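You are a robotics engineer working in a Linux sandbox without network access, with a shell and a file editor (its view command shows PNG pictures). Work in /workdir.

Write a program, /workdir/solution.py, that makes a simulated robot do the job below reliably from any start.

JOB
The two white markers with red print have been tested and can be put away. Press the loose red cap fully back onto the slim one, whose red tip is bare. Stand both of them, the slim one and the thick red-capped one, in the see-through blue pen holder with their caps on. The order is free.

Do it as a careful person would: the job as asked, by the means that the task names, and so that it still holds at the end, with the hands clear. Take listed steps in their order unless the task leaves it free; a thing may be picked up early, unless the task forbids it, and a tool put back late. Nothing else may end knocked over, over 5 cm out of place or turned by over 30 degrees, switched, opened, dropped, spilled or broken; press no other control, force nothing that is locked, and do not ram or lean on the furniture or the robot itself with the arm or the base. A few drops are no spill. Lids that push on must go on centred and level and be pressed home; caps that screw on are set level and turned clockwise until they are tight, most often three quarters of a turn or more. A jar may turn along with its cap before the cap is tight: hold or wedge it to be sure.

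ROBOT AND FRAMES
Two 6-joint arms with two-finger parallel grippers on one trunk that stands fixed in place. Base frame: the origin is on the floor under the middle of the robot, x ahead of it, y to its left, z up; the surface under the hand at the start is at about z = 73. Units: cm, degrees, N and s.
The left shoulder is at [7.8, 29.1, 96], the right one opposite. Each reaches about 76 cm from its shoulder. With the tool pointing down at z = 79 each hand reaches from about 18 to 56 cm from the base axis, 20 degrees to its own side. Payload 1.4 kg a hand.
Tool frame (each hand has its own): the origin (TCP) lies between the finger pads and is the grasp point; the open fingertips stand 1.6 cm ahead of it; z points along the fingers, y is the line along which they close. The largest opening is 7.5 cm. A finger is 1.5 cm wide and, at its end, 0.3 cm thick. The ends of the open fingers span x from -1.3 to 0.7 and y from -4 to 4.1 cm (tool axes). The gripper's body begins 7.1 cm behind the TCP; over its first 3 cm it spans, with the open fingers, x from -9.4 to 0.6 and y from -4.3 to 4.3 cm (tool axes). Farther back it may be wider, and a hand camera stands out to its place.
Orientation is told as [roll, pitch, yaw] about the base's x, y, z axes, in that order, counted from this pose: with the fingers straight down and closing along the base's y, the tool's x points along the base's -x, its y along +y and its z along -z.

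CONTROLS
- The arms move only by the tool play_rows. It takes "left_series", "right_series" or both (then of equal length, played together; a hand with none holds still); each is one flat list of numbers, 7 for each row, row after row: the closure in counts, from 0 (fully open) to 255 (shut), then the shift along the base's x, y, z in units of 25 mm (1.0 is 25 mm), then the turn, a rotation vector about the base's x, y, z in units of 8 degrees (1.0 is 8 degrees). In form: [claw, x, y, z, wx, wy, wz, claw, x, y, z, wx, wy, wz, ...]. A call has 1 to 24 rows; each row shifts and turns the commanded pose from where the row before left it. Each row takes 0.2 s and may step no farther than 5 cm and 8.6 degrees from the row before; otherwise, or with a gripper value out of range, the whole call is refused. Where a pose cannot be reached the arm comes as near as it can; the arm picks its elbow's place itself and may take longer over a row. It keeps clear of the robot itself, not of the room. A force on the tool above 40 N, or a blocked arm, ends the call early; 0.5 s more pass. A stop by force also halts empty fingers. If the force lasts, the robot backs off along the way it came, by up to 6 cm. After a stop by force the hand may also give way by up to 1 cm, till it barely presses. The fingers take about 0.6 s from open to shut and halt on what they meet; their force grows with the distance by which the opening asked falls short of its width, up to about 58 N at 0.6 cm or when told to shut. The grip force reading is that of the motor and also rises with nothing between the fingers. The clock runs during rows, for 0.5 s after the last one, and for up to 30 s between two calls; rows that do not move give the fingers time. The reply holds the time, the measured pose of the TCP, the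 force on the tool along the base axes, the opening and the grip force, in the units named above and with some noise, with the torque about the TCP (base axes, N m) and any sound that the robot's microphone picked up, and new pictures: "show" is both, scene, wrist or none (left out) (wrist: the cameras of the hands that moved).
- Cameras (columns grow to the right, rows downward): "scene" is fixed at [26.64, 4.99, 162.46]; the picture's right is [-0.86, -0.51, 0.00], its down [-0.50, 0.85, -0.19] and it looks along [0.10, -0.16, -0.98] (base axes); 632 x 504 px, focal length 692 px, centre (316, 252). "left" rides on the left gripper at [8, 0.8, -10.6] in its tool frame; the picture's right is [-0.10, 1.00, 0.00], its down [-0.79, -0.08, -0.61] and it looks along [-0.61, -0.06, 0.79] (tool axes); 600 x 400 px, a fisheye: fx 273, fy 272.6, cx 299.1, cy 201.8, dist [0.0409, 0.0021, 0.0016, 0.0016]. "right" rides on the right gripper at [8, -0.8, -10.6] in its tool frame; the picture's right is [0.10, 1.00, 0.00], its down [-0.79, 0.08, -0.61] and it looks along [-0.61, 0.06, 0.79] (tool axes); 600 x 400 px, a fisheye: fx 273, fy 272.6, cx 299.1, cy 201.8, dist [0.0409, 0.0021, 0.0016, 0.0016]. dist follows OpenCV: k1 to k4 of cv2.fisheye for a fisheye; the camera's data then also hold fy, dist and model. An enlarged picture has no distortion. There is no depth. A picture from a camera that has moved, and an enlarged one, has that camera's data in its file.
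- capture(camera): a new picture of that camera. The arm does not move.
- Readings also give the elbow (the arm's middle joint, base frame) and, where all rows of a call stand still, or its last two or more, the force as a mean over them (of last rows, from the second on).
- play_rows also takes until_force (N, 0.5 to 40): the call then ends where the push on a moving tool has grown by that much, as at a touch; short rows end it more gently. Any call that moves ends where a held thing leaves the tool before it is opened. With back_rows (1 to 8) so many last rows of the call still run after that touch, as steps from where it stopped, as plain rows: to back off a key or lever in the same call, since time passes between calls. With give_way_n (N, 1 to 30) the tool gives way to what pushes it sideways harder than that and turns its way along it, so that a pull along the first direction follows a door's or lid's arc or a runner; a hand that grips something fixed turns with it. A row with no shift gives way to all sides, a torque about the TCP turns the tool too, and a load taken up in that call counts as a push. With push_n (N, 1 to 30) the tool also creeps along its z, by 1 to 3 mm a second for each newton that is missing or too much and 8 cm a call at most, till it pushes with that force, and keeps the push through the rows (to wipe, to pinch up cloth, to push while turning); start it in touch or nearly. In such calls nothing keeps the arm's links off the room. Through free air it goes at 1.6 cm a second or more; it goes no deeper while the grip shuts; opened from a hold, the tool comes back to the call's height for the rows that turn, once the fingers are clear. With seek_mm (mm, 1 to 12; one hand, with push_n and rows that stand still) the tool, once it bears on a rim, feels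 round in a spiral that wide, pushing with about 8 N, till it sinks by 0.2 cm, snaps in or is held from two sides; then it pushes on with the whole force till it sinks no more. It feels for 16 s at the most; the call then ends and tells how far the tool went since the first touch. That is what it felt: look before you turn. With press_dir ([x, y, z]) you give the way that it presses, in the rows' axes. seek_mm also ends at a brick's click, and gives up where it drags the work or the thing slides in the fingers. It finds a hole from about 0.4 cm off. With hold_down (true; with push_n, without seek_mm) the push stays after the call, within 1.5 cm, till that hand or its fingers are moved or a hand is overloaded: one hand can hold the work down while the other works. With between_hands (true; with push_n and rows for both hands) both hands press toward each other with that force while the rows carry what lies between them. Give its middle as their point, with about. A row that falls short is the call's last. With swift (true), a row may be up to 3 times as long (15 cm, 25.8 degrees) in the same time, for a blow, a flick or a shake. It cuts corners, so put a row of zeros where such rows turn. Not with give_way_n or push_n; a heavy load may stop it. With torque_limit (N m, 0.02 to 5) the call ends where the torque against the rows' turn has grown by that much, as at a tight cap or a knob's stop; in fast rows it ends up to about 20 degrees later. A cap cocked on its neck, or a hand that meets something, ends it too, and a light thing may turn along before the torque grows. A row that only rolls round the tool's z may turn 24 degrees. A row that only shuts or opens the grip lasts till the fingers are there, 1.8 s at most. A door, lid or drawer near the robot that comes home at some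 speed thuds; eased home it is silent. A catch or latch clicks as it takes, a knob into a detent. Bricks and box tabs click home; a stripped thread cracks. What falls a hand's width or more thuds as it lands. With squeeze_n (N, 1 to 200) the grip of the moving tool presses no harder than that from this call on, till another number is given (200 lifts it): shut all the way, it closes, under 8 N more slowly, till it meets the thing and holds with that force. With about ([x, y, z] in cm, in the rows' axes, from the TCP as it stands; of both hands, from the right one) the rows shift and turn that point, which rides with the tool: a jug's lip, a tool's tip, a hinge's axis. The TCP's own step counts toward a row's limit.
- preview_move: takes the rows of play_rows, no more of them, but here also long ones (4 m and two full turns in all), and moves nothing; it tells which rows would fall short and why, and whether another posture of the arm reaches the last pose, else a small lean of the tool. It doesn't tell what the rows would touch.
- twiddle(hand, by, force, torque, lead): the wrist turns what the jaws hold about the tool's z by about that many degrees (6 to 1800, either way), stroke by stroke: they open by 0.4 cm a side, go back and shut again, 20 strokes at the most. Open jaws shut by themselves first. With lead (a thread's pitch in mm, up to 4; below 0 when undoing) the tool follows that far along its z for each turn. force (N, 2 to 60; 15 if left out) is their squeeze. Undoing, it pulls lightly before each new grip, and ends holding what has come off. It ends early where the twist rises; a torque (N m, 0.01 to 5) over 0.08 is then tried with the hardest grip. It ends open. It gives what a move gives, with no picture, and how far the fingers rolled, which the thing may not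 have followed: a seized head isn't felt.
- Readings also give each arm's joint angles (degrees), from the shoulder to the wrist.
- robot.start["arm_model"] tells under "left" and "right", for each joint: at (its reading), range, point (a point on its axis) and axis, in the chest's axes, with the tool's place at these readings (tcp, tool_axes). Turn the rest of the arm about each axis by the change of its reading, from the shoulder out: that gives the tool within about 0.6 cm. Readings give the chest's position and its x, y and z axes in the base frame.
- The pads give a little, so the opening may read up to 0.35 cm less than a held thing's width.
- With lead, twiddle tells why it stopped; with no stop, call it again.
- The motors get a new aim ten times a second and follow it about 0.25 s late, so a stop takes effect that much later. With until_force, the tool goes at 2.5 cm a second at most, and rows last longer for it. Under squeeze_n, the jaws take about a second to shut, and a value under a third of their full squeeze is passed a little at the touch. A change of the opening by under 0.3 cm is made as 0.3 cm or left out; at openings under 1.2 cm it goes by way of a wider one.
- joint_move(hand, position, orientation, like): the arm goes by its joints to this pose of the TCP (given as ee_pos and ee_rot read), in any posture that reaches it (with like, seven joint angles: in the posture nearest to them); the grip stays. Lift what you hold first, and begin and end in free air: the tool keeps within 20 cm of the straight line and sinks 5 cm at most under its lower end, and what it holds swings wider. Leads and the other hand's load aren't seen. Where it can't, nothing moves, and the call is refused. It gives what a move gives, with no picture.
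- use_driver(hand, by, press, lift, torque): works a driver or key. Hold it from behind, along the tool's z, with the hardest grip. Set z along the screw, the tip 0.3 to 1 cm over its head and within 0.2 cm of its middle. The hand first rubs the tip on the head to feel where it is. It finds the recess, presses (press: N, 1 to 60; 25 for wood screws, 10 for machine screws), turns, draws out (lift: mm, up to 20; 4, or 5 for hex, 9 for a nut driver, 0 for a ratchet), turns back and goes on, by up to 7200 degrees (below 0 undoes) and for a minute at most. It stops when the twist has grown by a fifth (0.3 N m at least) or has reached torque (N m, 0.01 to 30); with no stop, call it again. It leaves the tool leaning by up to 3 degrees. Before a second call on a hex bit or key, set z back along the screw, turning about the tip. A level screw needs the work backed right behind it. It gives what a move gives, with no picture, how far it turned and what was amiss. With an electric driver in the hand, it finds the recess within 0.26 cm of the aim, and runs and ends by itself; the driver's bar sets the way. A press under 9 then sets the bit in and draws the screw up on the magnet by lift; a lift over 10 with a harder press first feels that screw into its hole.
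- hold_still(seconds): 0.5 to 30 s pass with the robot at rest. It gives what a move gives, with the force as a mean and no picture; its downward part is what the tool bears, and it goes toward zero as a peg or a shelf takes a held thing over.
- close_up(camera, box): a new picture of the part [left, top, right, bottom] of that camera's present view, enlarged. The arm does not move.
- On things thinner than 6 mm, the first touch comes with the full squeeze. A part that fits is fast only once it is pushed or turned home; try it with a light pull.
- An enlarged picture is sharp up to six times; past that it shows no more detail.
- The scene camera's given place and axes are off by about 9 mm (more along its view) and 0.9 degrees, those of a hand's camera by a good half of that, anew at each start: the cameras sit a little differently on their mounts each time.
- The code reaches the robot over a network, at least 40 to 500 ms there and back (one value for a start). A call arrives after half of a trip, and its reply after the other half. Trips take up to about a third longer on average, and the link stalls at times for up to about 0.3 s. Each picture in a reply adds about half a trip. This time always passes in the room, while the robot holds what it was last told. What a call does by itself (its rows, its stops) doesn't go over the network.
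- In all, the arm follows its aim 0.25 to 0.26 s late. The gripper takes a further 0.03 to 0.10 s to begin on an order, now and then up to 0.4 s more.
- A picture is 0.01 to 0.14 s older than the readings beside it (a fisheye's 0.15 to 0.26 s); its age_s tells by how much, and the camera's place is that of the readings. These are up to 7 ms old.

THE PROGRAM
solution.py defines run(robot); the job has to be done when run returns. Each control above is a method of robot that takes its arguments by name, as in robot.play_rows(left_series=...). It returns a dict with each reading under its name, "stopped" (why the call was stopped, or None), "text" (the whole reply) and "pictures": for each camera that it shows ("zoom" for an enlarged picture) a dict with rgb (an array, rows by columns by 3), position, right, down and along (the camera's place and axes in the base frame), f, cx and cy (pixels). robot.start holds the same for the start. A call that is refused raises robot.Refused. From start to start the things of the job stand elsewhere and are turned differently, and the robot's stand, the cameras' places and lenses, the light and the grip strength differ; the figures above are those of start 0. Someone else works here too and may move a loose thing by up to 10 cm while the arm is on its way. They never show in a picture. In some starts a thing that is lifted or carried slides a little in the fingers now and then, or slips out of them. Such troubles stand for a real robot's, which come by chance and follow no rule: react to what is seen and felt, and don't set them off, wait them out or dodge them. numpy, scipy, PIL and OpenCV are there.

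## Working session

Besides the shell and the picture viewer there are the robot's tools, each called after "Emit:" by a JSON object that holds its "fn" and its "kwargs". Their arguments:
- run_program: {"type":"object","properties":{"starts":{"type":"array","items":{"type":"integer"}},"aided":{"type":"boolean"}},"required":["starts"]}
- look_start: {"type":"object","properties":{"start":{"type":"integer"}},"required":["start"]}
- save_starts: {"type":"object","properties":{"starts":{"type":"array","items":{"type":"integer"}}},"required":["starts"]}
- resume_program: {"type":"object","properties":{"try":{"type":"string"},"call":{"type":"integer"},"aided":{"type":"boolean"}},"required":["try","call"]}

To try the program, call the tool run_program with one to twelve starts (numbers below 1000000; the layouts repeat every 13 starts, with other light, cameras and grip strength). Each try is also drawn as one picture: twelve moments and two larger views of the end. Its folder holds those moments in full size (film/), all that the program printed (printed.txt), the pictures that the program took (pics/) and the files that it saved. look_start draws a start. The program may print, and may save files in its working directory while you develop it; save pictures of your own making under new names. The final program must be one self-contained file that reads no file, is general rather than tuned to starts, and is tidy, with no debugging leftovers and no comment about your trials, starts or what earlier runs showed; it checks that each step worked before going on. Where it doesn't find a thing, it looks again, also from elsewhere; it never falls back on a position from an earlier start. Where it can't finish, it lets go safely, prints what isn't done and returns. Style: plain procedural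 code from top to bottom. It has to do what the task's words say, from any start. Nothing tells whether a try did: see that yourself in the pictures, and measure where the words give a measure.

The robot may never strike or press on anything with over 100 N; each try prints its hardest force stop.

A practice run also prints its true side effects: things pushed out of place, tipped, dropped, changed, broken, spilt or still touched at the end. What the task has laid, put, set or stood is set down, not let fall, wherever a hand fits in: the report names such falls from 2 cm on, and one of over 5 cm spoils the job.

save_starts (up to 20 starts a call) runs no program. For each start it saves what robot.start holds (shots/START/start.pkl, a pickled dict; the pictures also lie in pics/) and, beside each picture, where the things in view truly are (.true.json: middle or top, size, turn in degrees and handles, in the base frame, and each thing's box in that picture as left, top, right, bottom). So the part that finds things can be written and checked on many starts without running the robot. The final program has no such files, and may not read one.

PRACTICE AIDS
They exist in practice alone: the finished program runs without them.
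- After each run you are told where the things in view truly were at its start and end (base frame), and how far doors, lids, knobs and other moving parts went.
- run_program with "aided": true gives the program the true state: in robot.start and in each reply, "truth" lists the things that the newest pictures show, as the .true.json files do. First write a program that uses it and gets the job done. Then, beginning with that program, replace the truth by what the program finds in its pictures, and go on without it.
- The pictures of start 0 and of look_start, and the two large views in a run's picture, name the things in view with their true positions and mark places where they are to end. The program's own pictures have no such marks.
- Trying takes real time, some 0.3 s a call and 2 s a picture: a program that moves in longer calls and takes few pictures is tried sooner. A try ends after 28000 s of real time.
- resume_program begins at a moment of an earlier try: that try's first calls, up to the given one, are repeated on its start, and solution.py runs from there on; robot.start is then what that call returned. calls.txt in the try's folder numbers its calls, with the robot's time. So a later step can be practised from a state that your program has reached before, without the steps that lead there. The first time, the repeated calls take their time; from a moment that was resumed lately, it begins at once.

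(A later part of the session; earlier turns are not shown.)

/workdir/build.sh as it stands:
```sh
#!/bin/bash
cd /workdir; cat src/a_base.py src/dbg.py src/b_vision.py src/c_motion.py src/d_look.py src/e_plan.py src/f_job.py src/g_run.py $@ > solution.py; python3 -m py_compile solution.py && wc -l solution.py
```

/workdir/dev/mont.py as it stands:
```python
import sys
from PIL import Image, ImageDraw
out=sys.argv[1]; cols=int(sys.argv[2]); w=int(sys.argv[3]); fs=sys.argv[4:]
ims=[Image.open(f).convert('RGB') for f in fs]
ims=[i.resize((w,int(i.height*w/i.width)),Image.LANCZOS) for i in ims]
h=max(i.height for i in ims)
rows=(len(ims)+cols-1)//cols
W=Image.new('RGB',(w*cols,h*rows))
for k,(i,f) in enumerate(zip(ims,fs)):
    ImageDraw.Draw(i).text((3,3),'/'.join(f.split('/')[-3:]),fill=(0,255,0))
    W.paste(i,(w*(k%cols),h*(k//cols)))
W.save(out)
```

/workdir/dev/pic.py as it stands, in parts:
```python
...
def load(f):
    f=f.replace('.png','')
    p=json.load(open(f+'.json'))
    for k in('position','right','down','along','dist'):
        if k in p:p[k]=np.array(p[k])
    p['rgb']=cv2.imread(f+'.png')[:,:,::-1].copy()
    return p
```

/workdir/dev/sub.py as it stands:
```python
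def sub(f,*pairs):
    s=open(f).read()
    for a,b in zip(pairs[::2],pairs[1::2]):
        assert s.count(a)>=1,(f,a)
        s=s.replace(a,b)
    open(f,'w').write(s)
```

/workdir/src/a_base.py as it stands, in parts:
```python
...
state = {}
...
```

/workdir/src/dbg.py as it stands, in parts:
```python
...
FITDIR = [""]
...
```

```bash
cd /workdir && cat > /tmp/e.py <<'EOF'
exec(open('dev/sub.py').read())
sub('src/dbg.py', '''    print(f"[{state['reply']['time']:.0f}|{state.get('calls', 0)}]", *[np.round(x, 2) if isinstance(x, (float, np.floating)) else re.sub(r"(\\d\\.\\d\\d)\\d+", r"\\1", re.sub(r"np.float64|array|'|\\n *", "", str(x))) for x in a])''',
'''    with open("log.txt" if not FITDIR[0] else "/dev/stdout", "a") as f:
        print(f"[{state['reply']['time']:.0f}|{state.get('calls', 0)}]", *[np.round(x, 2) if isinstance(x, (float, np.floating)) else re.sub(r"(\\d\\.\\d\\d)\\d+", r"\\1", re.sub(r"np.float64|array|'|\\n *", "", str(x))) for x in a], file=f)''')
EOF
python3 /tmp/e.py; cat > dev/log.sh <<'EOF'
#!/bin/bash
f=$(ls runs/$1/log.txt runs/$1/*/log.txt runs/$1/printed.txt 2>/dev/null | head -1)
grep -v "steer\|KEYS\|find scene\|   holder {\| seam \| watch \|travel" $f | sed 's/name: //g; s/, score: 1.0//g; s/axis: //g; s/foot: //g; s/[()]//g; s/  */ /g' | cut -c1-${2:-200}
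EOF
ls runs/020_start104 | head -20; for s in 104 111; do echo == $s; dev/log.sh 020_start$s 150 | grep -v "TRUTH\|offset\|pick" | sed -n 1,70p; done
```

```text
arg_001.pkl
arg_002.pkl
arg_003.pkl
arg_004.pkl
arg_005.pkl
arg_006.pkl
arg_007.pkl
arg_008.pkl
arg_009.pkl
arg_010.pkl
arg_011.pkl
arg_012.pkl
arg_013.pkl
arg_014.pkl
arg_015.pkl
arg_016.pkl
arg_017.pkl
arg_018.pkl
arg_019.pkl
arg_020.pkl
== 104
[4|7] SURVEY [56.17 -5.7 83.9 ] [thick mid [45.94 0.75 73.85] axis [-0.03 -1. 0. ] score 0.96, bare mid [ 45.94 -15.84 73.65] axis [-0.02 -1. 0. ] sco
[4|7] take cap 0.00, left, {cap, [0.67, 0. , 3.41], [-0.37, 0. , -0.93]}, [0.87, 0.5 , 0. ]
[24|17] gap 1.33
[26|19] grip left {cap, [0.67, 0. , 3.41], [-0.37, 0. , -0.93]} -> {cap, [0.59, 0.35, 3.3 ], [-0.37, -0.01, -0.93], score: 0.76} gap 1.33
[31|20] take bare 0.04, right, {bare, [-7.35, 0. , 3.57], [ 0.94, 0. , -0.34]}, [-1. , 0.02, 0. ]
[46|32] touch 0.35
[49|34] gap 1.12
[51|36] grip right {bare, [-7.35, 0. , 3.57], [ 0.94, 0. , -0.34]} -> {bare, [-6.9 , 0.1 , 3.65], [ 0.94, 0.01, -0.35], score: 0.55} gap 1.12
[51|36] capping 0.68, [31., 8., 73.], [0.87, 0.5 , 0. ], [ 0.82, -0.57, 0. ]
[59|39] grip right {bare, [-6.9 , 0.1 , 3.65], [ 0.94, 0.01, -0.35], score: 0.55} -> {bare, [-6.94, 0.09, 3.81], [ 0.94, 0. , -0.35], score: 0.52} gap
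[68|46] stand 0.11
[73|48] grip left {cap, [0.59, 0.35, 3.3 ], [-0.37, -0.01, -0.93], score: 0.76} -> {cap, [1.24, 0.27, 2.01], [-0.28, -0.01, -0.96], score: 0.85} gap 1
[73|49] nib for left bare mid [31.66 4.62 79.24] axis [-0.02 0.04 1. ] score 0.87 for right bare mid [30.89 8.07 79.48] axis [ 0.01 -0.01 1. ] score 0
[78|52] sight right bare mid [30.91 8.14 79.46] axis [ 0. -0.02 1. ] score 0.78 cap mid [30.39 6.89 89.15] axis [-0.08 -0.04 1. ] score 0.61
[78|53] sight left bare mid [31.54 4.87 79.01] axis [-0.02 0.06 1. ] score 0.83 cap mid [31.59 4.81 89.93] axis [-0.01 -0. 1. ] score 0.84
[78|53] thread halt 0 mouth 14.15 miss [-0.29 -1.19 -0.02] 1.23 lean 6.45 way [ 0. -0.02 1. ]
[83|57] sight right bare mid [30.92 8.18 79.44] axis [ 0. -0.02 1. ] score 0.79 cap mid [30.65 7.79 88.82] axis [-0.01 -0.03 1. ] score 0.57
[83|58] sight left bare mid [31.48 4.64 79.02] axis [-0. 0.08 1. ] score 0.84 cap mid [31.89 6.34 89.49] axis [0.02 0.11 0.99] score 0.86
[83|58] thread halt 0 mouth 13.58 miss [-0.31 -0.11 -0. ] 0.32 lean 1.06 way [-0.08 -0.06 1. ]
[89|62] sight right bare mid [30.91 8.22 79.43] axis [ 0. -0.03 1. ] score 0.79 cap mid [30.92 7.99 88.84] axis [-0. -0.03 1. ] score 0.55
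[89|63] sight left bare mid [31.45 4.59 79. ] axis [-0. 0.08 1. ] score 0.85 cap mid [32.22 6.5 89.52] axis [0.03 0.12 0.99] score 0.87
[89|63] thread halt 0 mouth 13.65 miss [-0.02 0.01 0. ] 0.02 lean 0.45 way [-0.07 -0.07 1. ]
[95|68] sight right bare mid [30.93 8.23 79.43] axis [ 0. -0.03 1. ] score 0.58 cap mid [31.12 8.09 87.46] axis [-0.02 -0.03 1. ] score 0.38
[95|69] sight left bare mid [31.38 4.63 79. ] axis [-0. 0.08 1. ] score 0.49 cap mid [32.41 6.64 88.13] axis [0.02 0.13 0.99] score 0.84
[95|69] thread halt 1 mouth 12.23 miss [0.19 0.12 0. ] 0.22 lean 1.42 way [-0.02 -0.03 1. ]
[100|73] sight right bare mid [30.94 8.23 79.43] axis [ 0. -0.03 1. ] score 0.62 cap mid [30.97 8.14 87.38] axis [ 0.02 -0.02 1. ] score 0.38
[100|74] sight left bare mid [31.38 4.63 79. ] axis [-0. 0.08 1. ] score 0.59 cap mid [32.24 6.63 88.04] axis [0.04 0.14 0.99] score 0.83
[100|74] thread halt 1 mouth 12.19 miss [-0.02 0.06 0. ] 0.07 lean 1.34 way [-0.02 -0.03 1. ]
[105|78] sight right bare mid [30.94 8.23 79.43] axis [ 0. -0.03 1. ] score 0.57 cap mid [31.13 8.33 87.21] axis [ 0.01 -0.02 1. ] score 0.38
[105|79] sight left bare mid [31.38 4.63 79. ] axis [-0. 0.08 1. ] score 0.41 cap mid [32.22 6.66 87.74] axis [0.02 0.13 0.99] score 0.83
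[105|79] thread halt 2 mouth 11.98 miss [0.14 0.34 0.01] 0.37 lean 0.4 way [0.01 0.02 1. ]
[111|83] sight right bare mid [30.94 8.23 79.43] axis [ 0. -0.03 1. ] score 0.52 cap mid [31.01 7.94 87.24] axis [ 0.02 -0.02 1. ] score 0.38
[111|84] sight left bare mid [31.4 4.62 79. ] axis [-0. 0.08 1. ] score 0.49 cap mid [32.22 6.4 87.9 ] axis [0.02 0.12 0.99] score 0.83
[111|84] thread halt 1 mouth 12.01 miss [ 0. -0.1 -0. ] 0.1 lean 1.28 way [0.02 0.04 1. ]
[117|89] sight right bare mid [30.93 8.23 79.43] axis [ 0. -0.03 1. ] score 0.58 cap mid [31.03 8.15 86.12] axis [ 0.01 -0.02 1. ] score 0.31
[117|90] sight left bare mid [31.27 4.71 78.99] axis [-0. 0.08 1. ] score 0.52 cap mid [32.09 6.4 86.75] axis [0.01 0.1 0.99] score 0.83
[117|90] thread halt 2 mouth 10.9 miss [0.07 0.06 0. ] 0.09 lean 0.62 way [0.07 0.07 1. ]
[122|94] sight right bare mid [30.94 8.23 79.43] axis [ 0. -0.03 1. ] score 0.53 cap mid [31.01 8.08 85.99] axis [ 0.01 -0.02 1. ] score 0.31
[122|95] sight left bare mid [31.28 4.7 78.99] axis [-0. 0.08 1. ] score 0.51 cap mid [32.01 6.28 86.61] axis [0.01 0.1 1. ] score 0.84
[122|95] thread halt 2 mouth 10.76 miss [0.02 0.01 0. ] 0.03 lean 0.9 way [0.07 0.07 0.99]
[126|98] sight right bare mid [30.94 8.23 79.43] axis [ 0. -0.03 1. ] score 0.63 cap mid [30.92 8.14 85.15] axis [ 0.01 -0.02 1. ] score 0.29
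[126|99] sight left bare mid [31.2 4.75 78.99] axis [-0. 0.08 1. ] score 0.77 cap mid [31.8 6.2 85.75] axis [-0. 0.08 1. ] score 0.84
[126|99] RESULT False
[138|102] capping 1.01, [31., 10., 73.], [0.87, 0.5 , 0. ], [ 0.77, -0.64, 0. ]
[143|104] grip right {bare, [-6.94, 0.09, 3.81], [ 0.94, 0. , -0.35], score: 0.52} -> {bare, [-6.96, 0.13, 3.88], [ 0.94, -0. , -0.35], score: 0.50} g
[151|111] stand 0.13
[156|113] grip left {cap, [1.24, 0.27, 2.01], [-0.28, -0.01, -0.96], score: 0.85} -> {cap, [1.22, 0.27, 1.99], [-0.26, -0.01, -0.96], score: 0.90} gap
[156|114] nib for left bare mid [31.8 6.94 79.46] axis [-0.03 0.02 1. ] score 0.87 for right bare mid [31.08 10.09 79.5 ] axis [-0. -0.02 1. ] score 0
[159|116] sight right bare mid [31.09 10.13 79.45] axis [-0.01 -0.02 1. ] score 0.79 cap mid [30.43 9.18 89.53] axis [-0.07 -0.03 1. ] score 0.68
[159|117] sight left bare mid [31.87 6.97 79.3 ] axis [-0.04 0.05 1. ] score 0.84 cap mid [31.62 7.19 90.22] axis [-0.01 0.01 1. ] score 0.87
[159|117] thread halt 0 mouth 14.37 miss [-0.41 -0.75 -0.02] 0.86 lean 5.51 way [-0.01 -0.02 1. ]
[164|121] sight right bare mid [31.08 10.17 79.44] axis [-0.01 -0.03 1. ] score 0.79 cap mid [30.81 9.74 89.01] axis [-0.03 -0.04 1. ] score 0.65
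[164|122] sight left bare mid [31.81 6.85 79.17] axis [-0.02 0.07 1. ] score 0.85 cap mid [32.11 8.19 89.62] axis [0.01 0.1 0.99] score 0.87
[164|122] thread halt 0 mouth 13.78 miss [-0.19 -0.1 -0. ] 0.21 lean 1.45 way [-0.08 -0.05 1. ]
[171|127] sight right bare mid [31.09 10.17 79.44] axis [-0.01 -0.03 1. ] score 0.59 cap mid [31.14 10.13 87.49] axis [-0. -0.03 1. ] score 0.44
[171|128] sight left bare mid [31.76 6.89 79.16] axis [-0.02 0.07 1. ] score 0.62 cap mid [32.44 8.49 88.06] axis [0.03 0.12 0.99] score 0.85
[171|128] thread halt 1 mouth 12.26 miss [0.09 0.18 0.01] 0.2 lean 0.26 way [-0.03 -0.01 1. ]
[173|130] sight right bare mid [31.08 10.17 79.44] axis [-0.01 -0.03 1. ] score 0.58 cap mid [31.22 9.99 87.47] axis [-0.01 -0.03 1. ] score 0.44
[173|131] sight left bare mid [31.66 6.79 79.36] axis [-0.02 0.07 1. ] score 0.58 cap mid [32.38 8.3 88.04] axis [0.02 0.12 0.99] score 0.85
[173|131] thread halt 1 mouth 12.14 miss [0.16 0.11 0. ] 0.2 lean 0.21 way [-0.03 -0.01 1. ]
[179|135] sight right bare mid [31.09 10.18 79.44] axis [-0.01 -0.03 1. ] score 0.55 cap mid [31.23 9.74 87.57] axis [-0.01 -0.03 1. ] score 0.47
[179|136] sight left bare mid [31.68 6.77 79.36] axis [-0.02 0.07 1. ] score 0.73 cap mid [32.43 7.98 88.25] axis [0.02 0.13 0.99] score 0.85
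[179|136] thread halt 1 mouth 12.32 miss [ 0.19 -0.19 -0. ] 0.27 lean 0.47 way [-0.03 -0.01 1. ]
[184|140] sight right bare mid [31.09 10.18 79.44] axis [-0.01 -0.03 1. ] score 0.64 cap mid [30.97 9.97 87.44] axis [-0. -0.03 1. ] score 0.48
[184|141] sight left bare mid [31.67 6.78 79.36] axis [-0.02 0.07 1. ] score 0.73 cap mid [32.2 8.21 88.12] axis [0.03 0.12 0.99] score 0.84
[184|141] thread halt 1 mouth 12.18 miss [-0.07 -0. -0. ] 0.07 lean 0.26 way [-0.03 -0.01 1. ]
[190|146] sight right bare mid [31.1 10.18 79.44] axis [-0.01 -0.03 1. ] score 0.55 cap mid [31.14 9.97 86.05] axis [-0.01 -0.03 1. ] score 0.37
[190|147] sight left bare mid [31.57 6.87 79.35] axis [-0.02 0.07 1. ] score 0.68 cap mid [32.35 8.15 86.75] axis [0.02 0.12 0.99] score 0.85
[190|147] thread halt 2 mouth 10.8 miss [ 0.12 -0.08 -0. ] 0.15 lean 0.35 way [ 0.01 -0.01 1. ]
[194|150] sight right bare mid [31.09 10.18 79.44] axis [-0.01 -0.03 1. ] score 0.61 cap mid [30.98 10. 86.02] axis [-0.01 -0.03 1. ] score 0.36
== 111
[4|7] SURVEY [56.15 -1.52 83.9 ] [thick mid [44.85 9.82 73.85] axis [-0.01 -1. 0. ] score 0.74, bare mid [45.15 -6.58 73.65] axis [ 0. -1. 0.] score 0
[4|7] take cap 0.06, left, {cap, [0.67, 0. , 3.41], [-0.37, 0. , -0.93]}, [0.98, 0.17, 0. ]
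[17|15] gap 1.41
[18|17] grip left {cap, [0.67, 0. , 3.41], [-0.37, 0. , -0.93]} -> {cap, [ 0.52, -0.19, 3.17], [-0.35, -0.05, -0.94], score: 0.80} gap 1.41
[22|18] take bare 0.29, right, {bare, [-7.35, 0. , 3.57], [ 0.94, 0. , -0.34]}, [-1., -0., 0.]
[32|28] touch 0.3
[34|30] gap 1.14
[35|32] grip right {bare, [-7.35, 0. , 3.57], [ 0.94, 0. , -0.34]} -> {bare, [-6.68, 0.54, 3.38], [ 0.94, -0.01, -0.33], score: 0.54} gap 1.14
[35|32] capping 1.48, [29., 8., 73.], [0.87, 0.5 , 0. ], [ 0.82, -0.57, 0. ]
[42|35] grip right {bare, [-6.68, 0.54, 3.38], [ 0.94, -0.01, -0.33], score: 0.54} -> {bare, [-6.88, 0.42, 3.52], [ 0.95, -0.01, -0.32], score: 0.56} 
[47|40] stand 1.15
[52|42] grip left {cap, [ 0.52, -0.19, 3.17], [-0.35, -0.05, -0.94], score: 0.80} -> {cap, [ 0.52, -0.2 , 3.16], [-0.34, -0.05, -0.94], score: 0.77} g
[52|43] nib for left bare mid [28.84 5.48 79.85] axis [0.01 0.2 0.98] score 0.87 for right bare mid [29.06 8.01 80.52] axis [ 0.01 -0.02 1. ] score 0.
[54|45] sight right bare mid [29.04 8.04 80.51] axis [ 0.01 -0.02 1. ] score 0.76 cap mid [29.43 9.01 91.68] axis [ 0.02 -0.01 1. ] score 0.53
[54|46] sight left bare mid [28.68 5.6 79.68] axis [0.02 0.21 0.98] score 0.90 cap mid [28.85 7.19 90.35] axis [ 0.02 -0.01 1. ] score 0.73
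[54|46] thread halt 0 mouth 15.71 miss [0.52 0.42 0.01] 0.66 lean 8.8 way [ 0.01 -0.02 1. ]
[58|50] sight right bare mid [29.02 8.07 80.49] axis [ 0.01 -0.02 1. ] score 0.78 cap mid [29.15 7.93 90.01] axis [ 0.05 -0.01 1. ] score 0.36
[58|51] sight left bare mid [28.64 5.47 79.76] axis [0.02 0.23 0.97] score 0.85 cap mid [28.12 7.16 88.3 ] axis [-0.05 0.13 0.99] score 0.74
[58|51] thread halt 0 mouth 13.52 miss [-0.14 0.31 0.01] 0.34 lean 2.55 way [-0.03 0.08 1. ]
[60|54] sight right bare mid [29. 8.1 80.48] axis [ 0.01 -0.03 1. ] score 0.80 cap mid [29.14 7.92 89.99] axis [ 0.03 -0.02 1. ] score 0.38
[60|55] sight left bare mid [28.7 5.51 79.76] axis [0.01 0.22 0.98] score 0.89 cap mid [28.22 6.85 88.43] axis [-0.08 0.09 0.99] score 0.72
[60|55] thread halt 0 mouth 13.67 miss [-0.01 0.09 0. ] 0.09 lean 1.28 way [-0.02 0.07 1. ]
[65|60] sight right bare mid [28.99 8.1 80.48] axis [ 0.01 -0.03 1. ] score 0.66 cap mid [29.19 8.01 88.77] axis [ 0.01 -0.03 1. ] score 0.29
[65|61] sight left bare mid [28.6 5.59 79.75] axis [0.02 0.22 0.98] score 0.81 cap mid [28.24 6.61 87.11] axis [-0.09 0.07 0.99] score 0.74
[65|61] RESULT False
[76|64] capping 1.40, [27., 6., 73.], [0.87, 0.5 , 0. ], [ 0.77, -0.64, 0. ]
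[80|66] grip right {bare, [-6.88, 0.42, 3.52], [ 0.95, -0.01, -0.32], score: 0.56} -> {bare, [-6.83, 0.39, 3.64], [ 0.94, -0. , -0.33], score: 0.56} g
[84|70] stand 1.12
[88|72] grip left {cap, [ 0.52, -0.2 , 3.16], [-0.34, -0.05, -0.94], score: 0.77} -> {cap, [ 0.54, -0.22, 3.14], [-0.33, -0.05, -0.94], score: 0.82} g
[88|73] nib for left bare mid [26.67 3.18 79.85] axis [-0. 0.21 0.98] score 0.88 for right bare mid [27.03 6.08 80.51] axis [-0. -0.02 1. ] score 0.57
[90|75] sight right bare mid [27.04 6.13 80.47] axis [-0. -0.02 1. ] score 0.76 cap mid [27.34 7.28 91.44] axis [0.06 0.02 1. ] score 0.51
[90|76] sight left bare mid [26.47 3.28 79.71] axis [0.02 0.22 0.98] score 0.90 cap mid [26.54 4.9 90.22] axis [ 0.01 -0. 1. ] score 0.73
[90|76] thread halt 0 mouth 15.57 miss [0.53 0.36 0.01] 0.64 lean 8.92 way [-0. -0.02 1. ]
[94|80] sight right bare mid [27.04 6.17 80.47] axis [-0. -0.03 1. ] score 0.76 cap mid [27. 5.85 90.11] axis [-0. -0.02 1. ] score 0.42
[94|81] sight left bare mid [26.44 3.13 79.83] axis [0.01 0.23 0.97] score 0.86 cap mid [25.81 4.71 88.45] axis [-0.09 0.1 0.99] score 0.77
[94|81] thread halt 0 mouth 13.66 miss [-0.1 0.18 0. ] 0.21 lean 0.36 way [-0.05 0.07 1. ]
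[99|86] sight right bare mid [27.04 6.17 80.47] axis [-0. -0.03 1. ] score 0.65 cap mid [27.08 6.01 88.63] axis [-0.01 -0.03 1. ] score 0.35
[99|87] sight left bare mid [26.33 3.23 79.81] axis [0.01 0.23 0.97] score 0.78 cap mid [25.98 4.4 87.08] axis [-0.1 0.1 0.99] score 0.74
[99|87] thread halt 1 mouth 12.27 miss [0.13 0.01 0. ] 0.13 lean 0.47 way [-0. 0.09 1. ]
[102|92] sight right bare mid [27.03 6.17 80.47] axis [-0. -0.03 1. ] score 0.61 cap mid [27.01 6.04 87.19] axis [-0.01 -0.03 1. ] score 0.31
[102|93] sight left bare mid [26.32 3.36 79.7 ] axis [0.01 0.23 0.97] score 0.72 cap mid [25.88 4.2 85.58] axis [-0.1 0.11 0.99] score 0.74
[102|93] thread halt 2 mouth 10.82 miss [0.04 0.01 0. ] 0.04 lean 0.39 way [0.01 0.13 0.99]
[105|96] sight right bare mid [27.03 6.17 80.47] axis [-0. -0.03 1. ] score 0.59 cap mid [26.93 6.08 86.3 ] axis [ 0. -0.02 1. ] score 0.27
[105|97] sight left bare mid [26.26 3.41 79.68] axis [0.01 0.23 0.97] score 0.89 cap mid [25.79 4.06 84.69] axis [-0.09 0.1 0.99] score 0.73
[105|97] RESULT False
[116|100] capping 1.43, [27., 6., 73.], [0.87, 0.5 , 0. ], [ 0.77, -0.64, 0. ]
[121|102] grip right {bare, [-6.83, 0.39, 3.64], [ 0.94, -0. , -0.33], score: 0.56} -> {bare, [-6.96, 0.38, 3.59], [ 0.95, -0. , -0.32], score: 0.57} 
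[124|106] stand 1.06
[129|108] grip left {cap, [ 0.54, -0.22, 3.14], [-0.33, -0.05, -0.94], score: 0.82} -> {cap, [ 0.89, -0.12, 2.38], [-0.2 , -0.05, -0.98], score: 0.82}
[129|109] nib for left bare mid [26.63 3.2 79.8 ] axis [0.02 0.2 0.98] score 0.89 for right bare mid [27.09 6.12 80.44] axis [ 0.01 -0.02 1. ] score 0
[131|111] sight right bare mid [27.08 6.17 80.47] axis [ 0. -0.02 1. ] score 0.75 cap mid [27.14 6.04 91.35] axis [-0.02 -0.01 1. ] score 0.48
[131|112] sight left bare mid [26.29 3.4 79.74] axis [0.05 0.2 0.98] score 0.90 cap mid [26.56 4.92 90.33] axis [0.01 0. 1. ] score 0.87
[131|112] thread halt 0 mouth 15.21 miss [0.11 0.03 0. ] 0.12 lean 7.84 way [ 0. -0.02 1. ]
[135|116] sight right bare mid [27.07 6.2 80.46] axis [-0. -0.03 1. ] score 0.79 cap mid [26.86 6. 89.8 ] axis [-0.02 -0.03 1. ] score 0.42
[135|117] sight left bare mid [26.39 3.31 79.71] axis [0.04 0.22 0.98] score 0.80 cap mid [26.31 5.33 88.68] axis [-0.02 0.13 0.99] score 0.85
[135|117] thread halt 0 mouth 13.45 miss [-0.24 0.23 0.01] 0.33 lean 1.69 way [-0.07 0.01 1. ]
[137|120] sight right bare mid [27.05 6.24 80.47] axis [ 0. -0.03 1. ] score 0.80 cap mid [27.02 5.86 89.84] axis [-0.01 -0.03 1. ] score 0.42
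[137|121] sight left bare mid [26.38 3.22 79.69] axis [0.05 0.23 0.97] score 0.84 cap mid [26.57 5.14 88.85] axis [-0.02 0.16 0.99] score 0.84
[137|121] thread halt 0 mouth 13.58 miss [-0.05 -0.01 -0. ] 0.05 lean 0.65 way [-0.06 0. 1. ]
[142|126] sight right bare mid [27.04 6.23 80.47] axis [ 0. -0.03 1. ] score 0.61 cap mid [27.1 6.07 88.53] axis [-0.03 -0.04 1. ] score 0.35
[142|127] sight left bare mid [26.26 3.32 79.67] axis [0.05 0.23 0.97] score 0.72 cap mid [26.67 5.16 87.45] axis [-0.01 0.16 0.99] score 0.85
[142|127] thread halt 1 mouth 12.19 miss [0.11 0.12 0. ] 0.17 lean 1.91 way [0. 0.06 1. ]
[146|131] sight right bare mid [27.03 6.23 80.47] axis [ 0. -0.03 1. ] score 0.60 cap mid [27.04 6. 88.53] axis [-0.02 -0.04 1. ] score 0.36
[146|132] sight left bare mid [26.28 3.3 79.67] axis [0.05 0.23 0.97] score 0.78 cap mid [26.62 5.09 87.43] axis [0.02 0.19 0.98] score 0.85
[146|132] thread halt 1 mouth 12.2 miss [0.03 0.06 0. ] 0.07 lean 1.6 way [0. 0.05 1. ]
[150|137] sight right bare mid [27.02 6.22 80.47] axis [ 0. -0.03 1. ] score 0.60 cap mid [27.03 6.07 87.16] axis [ 0.02 -0.02 1. ] score 0.28
[150|138] sight left bare mid [26.2 3.38 79.66] axis [0.05 0.23 0.97] score 0.73 cap mid [26.5 4.95 86.11] axis [0.04 0.21 0.98] score 0.86
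[150|138] RESULT False
```

```bash
cd /workdir && ls runs/020_start111 | grep fit | tr '\n' ' ' | cut -c1-900; python3 dev/mont.py /tmp/m.jpg 4 400 $(ls runs/020_start111/fit_0{13,14,15,16,17,18,19,20,21,22,23,24}_*)
```

```text
fit_001_holder.jpg fit_002_thick.jpg fit_003_bare.jpg fit_004_cap.jpg fit_005_cap.jpg fit_006_cap.jpg fit_007_cap.jpg fit_008_bare.jpg fit_009_bare.jpg fit_010_bare.jpg fit_011_bare.jpg fit_012_cap.jpg fit_013_bare.jpg fit_014_bare.jpg fit_015_cap.jpg fit_016_bare.jpg fit_017_cap.jpg fit_018_bare.jpg fit_019_cap.jpg fit_020_bare.jpg fit_021_cap.jpg fit_022_bare.jpg fit_023_cap.jpg fit_024_bare.jpg fit_025_cap.jpg fit_026_bare.jpg fit_027_cap.jpg fit_028_bare.jpg fit_029_cap.jpg fit_030_bare.jpg fit_031_cap.jpg fit_032_bare.jpg fit_033_bare.jpg fit_034_cap.jpg fit_035_bare.jpg fit_036_cap.jpg fit_037_bare.jpg fit_038_cap.jpg fit_039_bare.jpg fit_040_cap.jpg fit_041_bare.jpg fit_042_cap.jpg fit_043_bare.jpg fit_044_cap.jpg fit_045_bare.jpg fit_046_cap.jpg fit_047_bare.jpg fit_048_cap.jpg fit_049_bare.jpg fit_050_cap.jpg fit_051_bare.jpg fit_052_cap.jpg fit_053_bare.jpg fit_054_cap.jpg fit_
```

View /tmp/m.jpg

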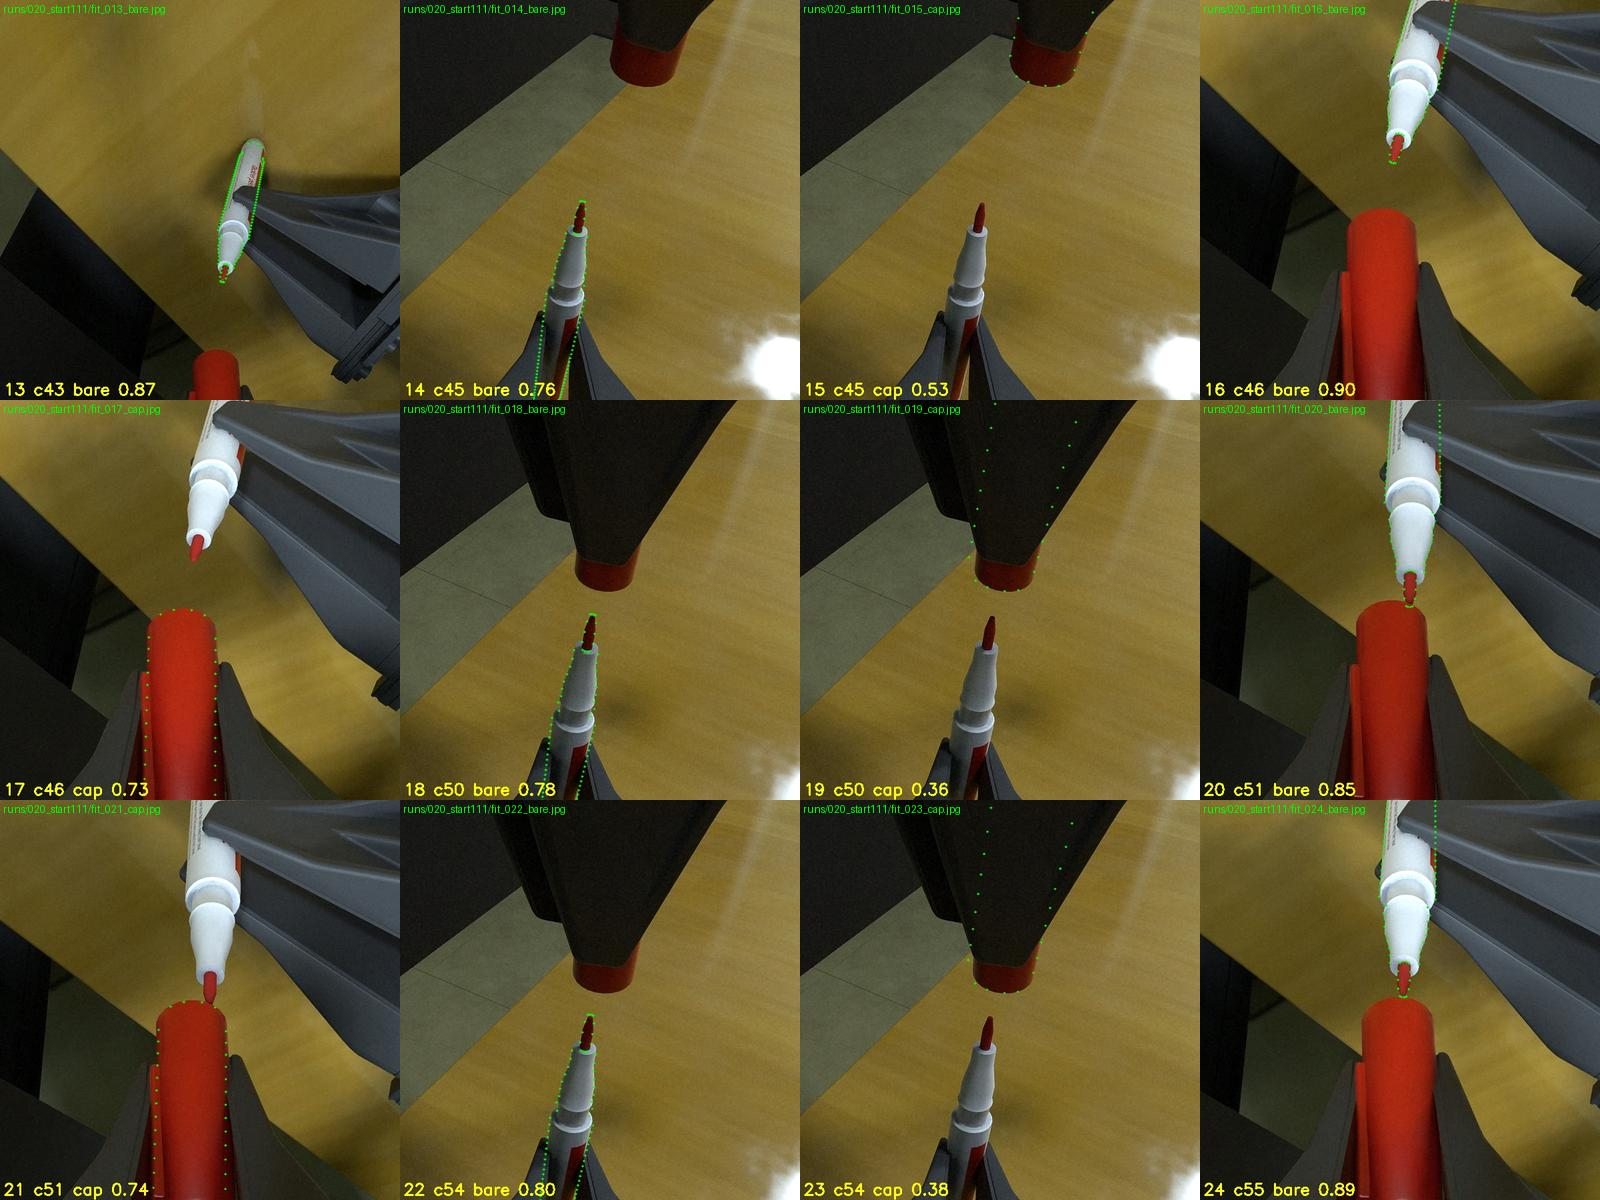

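```bash
cd /workdir && cat > dev/bycall.py <<'EOF'
import sys, glob, pickle, cv2
EOF
python3 - <<'EOF'
import glob,pickle
for run in ('020_start104','020_start111'):
    for f in sorted(glob.glob(f'runs/{run}/arg_*.pkl')):
        a=pickle.load(open(f,'rb'))[4]
        if isinstance(a[0],dict) and a[0]['name']=='cap' and a[5]==(0,3): print(f)
EOF
```

```text
runs/020_start104/arg_007.pkl
runs/020_start104/arg_012.pkl
runs/020_start104/arg_055.pkl
runs/020_start104/arg_094.pkl
runs/020_start111/arg_007.pkl
runs/020_start111/arg_012.pkl
runs/020_start111/arg_031.pkl
runs/020_start111/arg_054.pkl
```

```bash
cd /workdir && python3 dev/mont.py /tmp/m.jpg 4 400 runs/020_start104/fit_{007,012,055,094}_cap.jpg runs/020_start111/fit_{007,012,031,054}_cap.jpg
```

```text
(no output)
```

View /tmp/m.jpg

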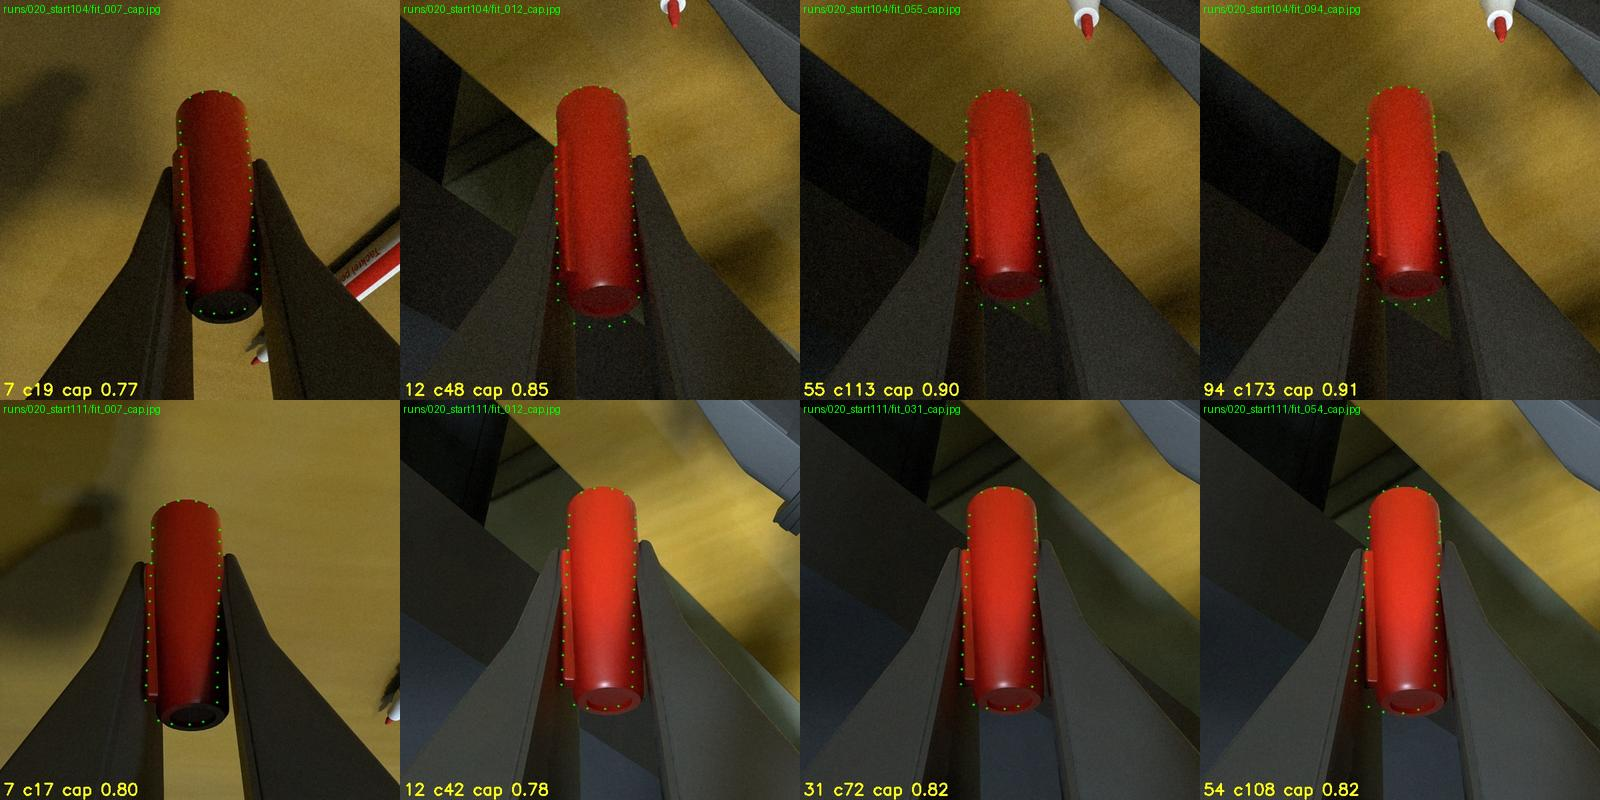

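```bash
cd /workdir && dev/log.sh 020_start105 170 | head -24; echo; dev/log.sh 020_start109 230 | head -50; ls runs/020_start109 | grep -v "arg_\|fit_"; python3 dev/mont.py /tmp/m.jpg 4 400 runs/020_start105/fit_0{08,09,10,11}_*.jpg runs/020_start104/fit_0{10,11}_*.jpg runs/020_start111/fit_0{10,11}_*.jpg
```

```text
[4|7] SURVEY [60.34 -2.1 83.9 ] [thick mid [51.4 9.77 73.85] axis [-0.02 -1. 0. ] score 0.93, bare mid [51.5 -7.07 73.65] axis [-0.01 -1. 0. ] score 0.96, cap mid [41.27 
[4|7] TRUTH thick [49.8, 10.4, 73.8] y179 t90; slim [50.0, -6.6, 73.6] y180 t90; cap [39.9, 2.0, 75.1] y180 t0
[4|7] take cap 0.00, left, {cap, [0.67, 0. , 3.41], [-0.37, 0. , -0.93]}, [0.34, 0.94, 0. ]
[9|9] pick cap mid [40.21 1.39 74.97] axis [-0. 0.01 1. ] score 0.95 at [40.37 2.22 83.65]
[11|11] pick cap mid [40.15 1.41 75.09] axis [0.01 0. 1. ] score 0.91 at [39.6 1.58 79.25]
[19|17] gap 1.29
[21|19] grip left {cap, [0.67, 0. , 3.41], [-0.37, 0. , -0.93]} -> {cap, [0.48, 0.23, 3.51], [-0.27, -0.07, -0.96], score: 0.75} gap 1.29
[24|20] take bare 0.66, right, {bare, [-7.35, 0. , 3.57], [ 0.94, 0. , -0.34]}, [-0.98, 0.01, -0.17]
[27|22] pick bare mid [49.55 -7.18 73.07] axis [-0.09 -1. 0.03] score 0.94 at [51.68 -8.92 82.31]
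[29|24] pick bare mid [49.9 -7.37 72.96] axis [-0.09 -0.99 0.03] score 0.75 at [49.11 -8.64 76.8 ]
[35|30] touch 0.9
[37|32] gap 1.07
[39|34] grip right {bare, [-7.35, 0. , 3.57], [ 0.94, 0. , -0.34]} -> {bare, [-7.38, -0. , 2.41], [ 0.98, -0.01, -0.22], score: 0.57} gap 1.07
[39|34] capping None

[4|7] SURVEY [59.77 -8.99 83.9 ] [thick mid [49.4 -0.92 73.85] axis [-0.01 -1. 0. ] score 0.94, bare mid [ 49.68 -17.63 73.65] axis [-0. -1. 0.] score 0.96, cap mid [39.52 -9.09 75.15] axis [0. 0. 1.] score 0.83]
[4|7] TRUTH thick [49.8, 0.4, 73.8] y179 t90; slim [50.0, -16.6, 73.6] y180 t90; cap [39.9, -8.0, 75.1] y180 t0; holder [60.0, -8.1, 78.4] y87 t0
[4|7] take cap 0.00, left, {cap, [0.67, 0. , 3.41], [-0.37, 0. , -0.93]}, [0.77, 0.64, 0. ]
[10|9] pick cap mid [40.05 -8.32 74.81] axis [-0.02 0.03 1. ] score 0.93 at [39. -8.32 83.69]
[12|11] pick cap mid [40.3 -8.16 74.96] axis [-0.02 0.03 1. ] score 0.85 at [39.71 -7.77 79.02]
[18|15] gap 1.28
[20|17] grip left {cap, [0.67, 0. , 3.41], [-0.37, 0. , -0.93]} -> {cap, [0.57, 0.07, 3.24], [-0.37, 0.01, -0.93], score: 0.66} gap 1.28
[23|18] take bare 0.08, right, {bare, [-7.35, 0. , 3.57], [ 0.94, 0. , -0.34]}, [-1., 0., 0.]
[26|20] pick bare mid [ 50.68 -15.72 73.9 ] axis [ 0. -1. 0.] score 0.97 at [ 49.93 -19.64 82.1 ]
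[28|22] pick bare mid [ 50.41 -15.8 73.83] axis [ 0. -1. 0.] score 0.91 at [ 50.62 -17.19 77.8 ]
[34|28] touch 1.27
[37|30] gap 0.0
[40|32] FAILED take_marker_and_cap 
[43|37] SURVEY [59.77 -8.99 83.9 ] [thick mid [49.4 -0.92 73.85] axis [-0.01 -1. 0. ] score 0.94, bare mid [ 52.43 -17.62 73.65] axis [-0. -1. 0.] score 0.97]
[43|37] TRUTH thick [49.8, 0.4, 73.8] y179 t90; slim [52.8, -16.6, 73.6] y0 t90; cap [31.5, 23.9, 87.0] y-136 t15; holder [60.0, -8.1, 78.4] y87 t0
[43|37] take bare 0.65, right, {bare, [-7.35, 0. , 3.57], [ 0.94, 0. , -0.34]}, [-1., 0., 0.]
[48|39] pick bare mid [ 53.51 -15.71 73.93] axis [-0. -1. 0.] score 0.95 at [ 52.65 -19.46 82.1 ]
[50|41] pick bare mid [ 53.18 -15.85 73.82] axis [-0. -1. -0.] score 0.95 at [ 53.23 -17.34 77.69]
[54|44] FAILED take_marker_and_cap 
[57|49] SURVEY [60.09 -8.69 83.9 ] [thick mid [49.4 -0.92 73.85] axis [-0.01 -1. 0. ] score 0.94, bare mid [ 52.43 -17.62 73.65] axis [-0. -1. 0.] score 0.97]
[57|49] TRUTH thick [49.8, 0.4, 73.8] y179 t90; slim [52.8, -16.6, 73.6] y0 t90; cap [31.5, 23.9, 87.0] y-136 t15; holder [60.3, -7.8, 78.4] y88 t0
[57|49] take bare 0.39, right, {bare, [-7.35, 0. , 3.57], [ 0.94, 0. , -0.34]}, [-1., 0., 0.]
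[62|51] pick bare mid [ 53.51 -15.75 73.92] axis [-0. -1. 0.] score 0.95 at [ 52.63 -19.64 82.01]
[64|53] pick bare mid [ 53.32 -15.8 73.81] axis [ 0. -1. 0.] score 0.95 at [ 54.3 -17.05 78.32]
[68|56] FAILED take_marker_and_cap 
[72|61] SURVEY [60.18 -8.61 83.9 ] [thick mid [49.4 -0.92 73.85] axis [-0.01 -1. 0. ] score 0.94, bare mid [ 52.43 -17.62 73.65] axis [-0. -1. 0.] score 0.97]
[72|61] TRUTH thick [49.8, 0.4, 73.8] y179 t90; slim [52.8, -16.6, 73.6] y0 t90; cap [31.5, 24.0, 87.0] y-136 t15; holder [60.4, -7.8, 78.4] y88 t0
[72|61] take bare 0.34, right, {bare, [-7.35, 0. , 3.57], [ 0.94, 0. , -0.34]}, [-1., 0., 0.]
[77|63] pick bare mid [ 53.53 -15.76 73.92] axis [-0. -1. 0.] score 0.95 at [ 52.71 -19.55 82.27]
[79|65] pick bare mid [ 53.3 -15.81 73.79] axis [ 0. -1. -0.] score 0.95 at [ 53.78 -17.21 77.87]
[85|71] touch 1.77
[85|71] gap 3.98
[87|73] FAILED take_marker_and_cap 
calls.txt
film
film.png
pics
printed.txt
solution.pyTraceback (most recent call last):
  File "/workdir/dev/mont.py", line 4, in <module>
    ims=[Image.open(f).convert('RGB') for f in fs]
         ~~~~~~~~~~^^^
    fp = builtins.open(filename, "rb")
FileNotFoundError: [Errno 2] No such file or directory: 'runs/020_start105/fit_011_*.jpg'
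```

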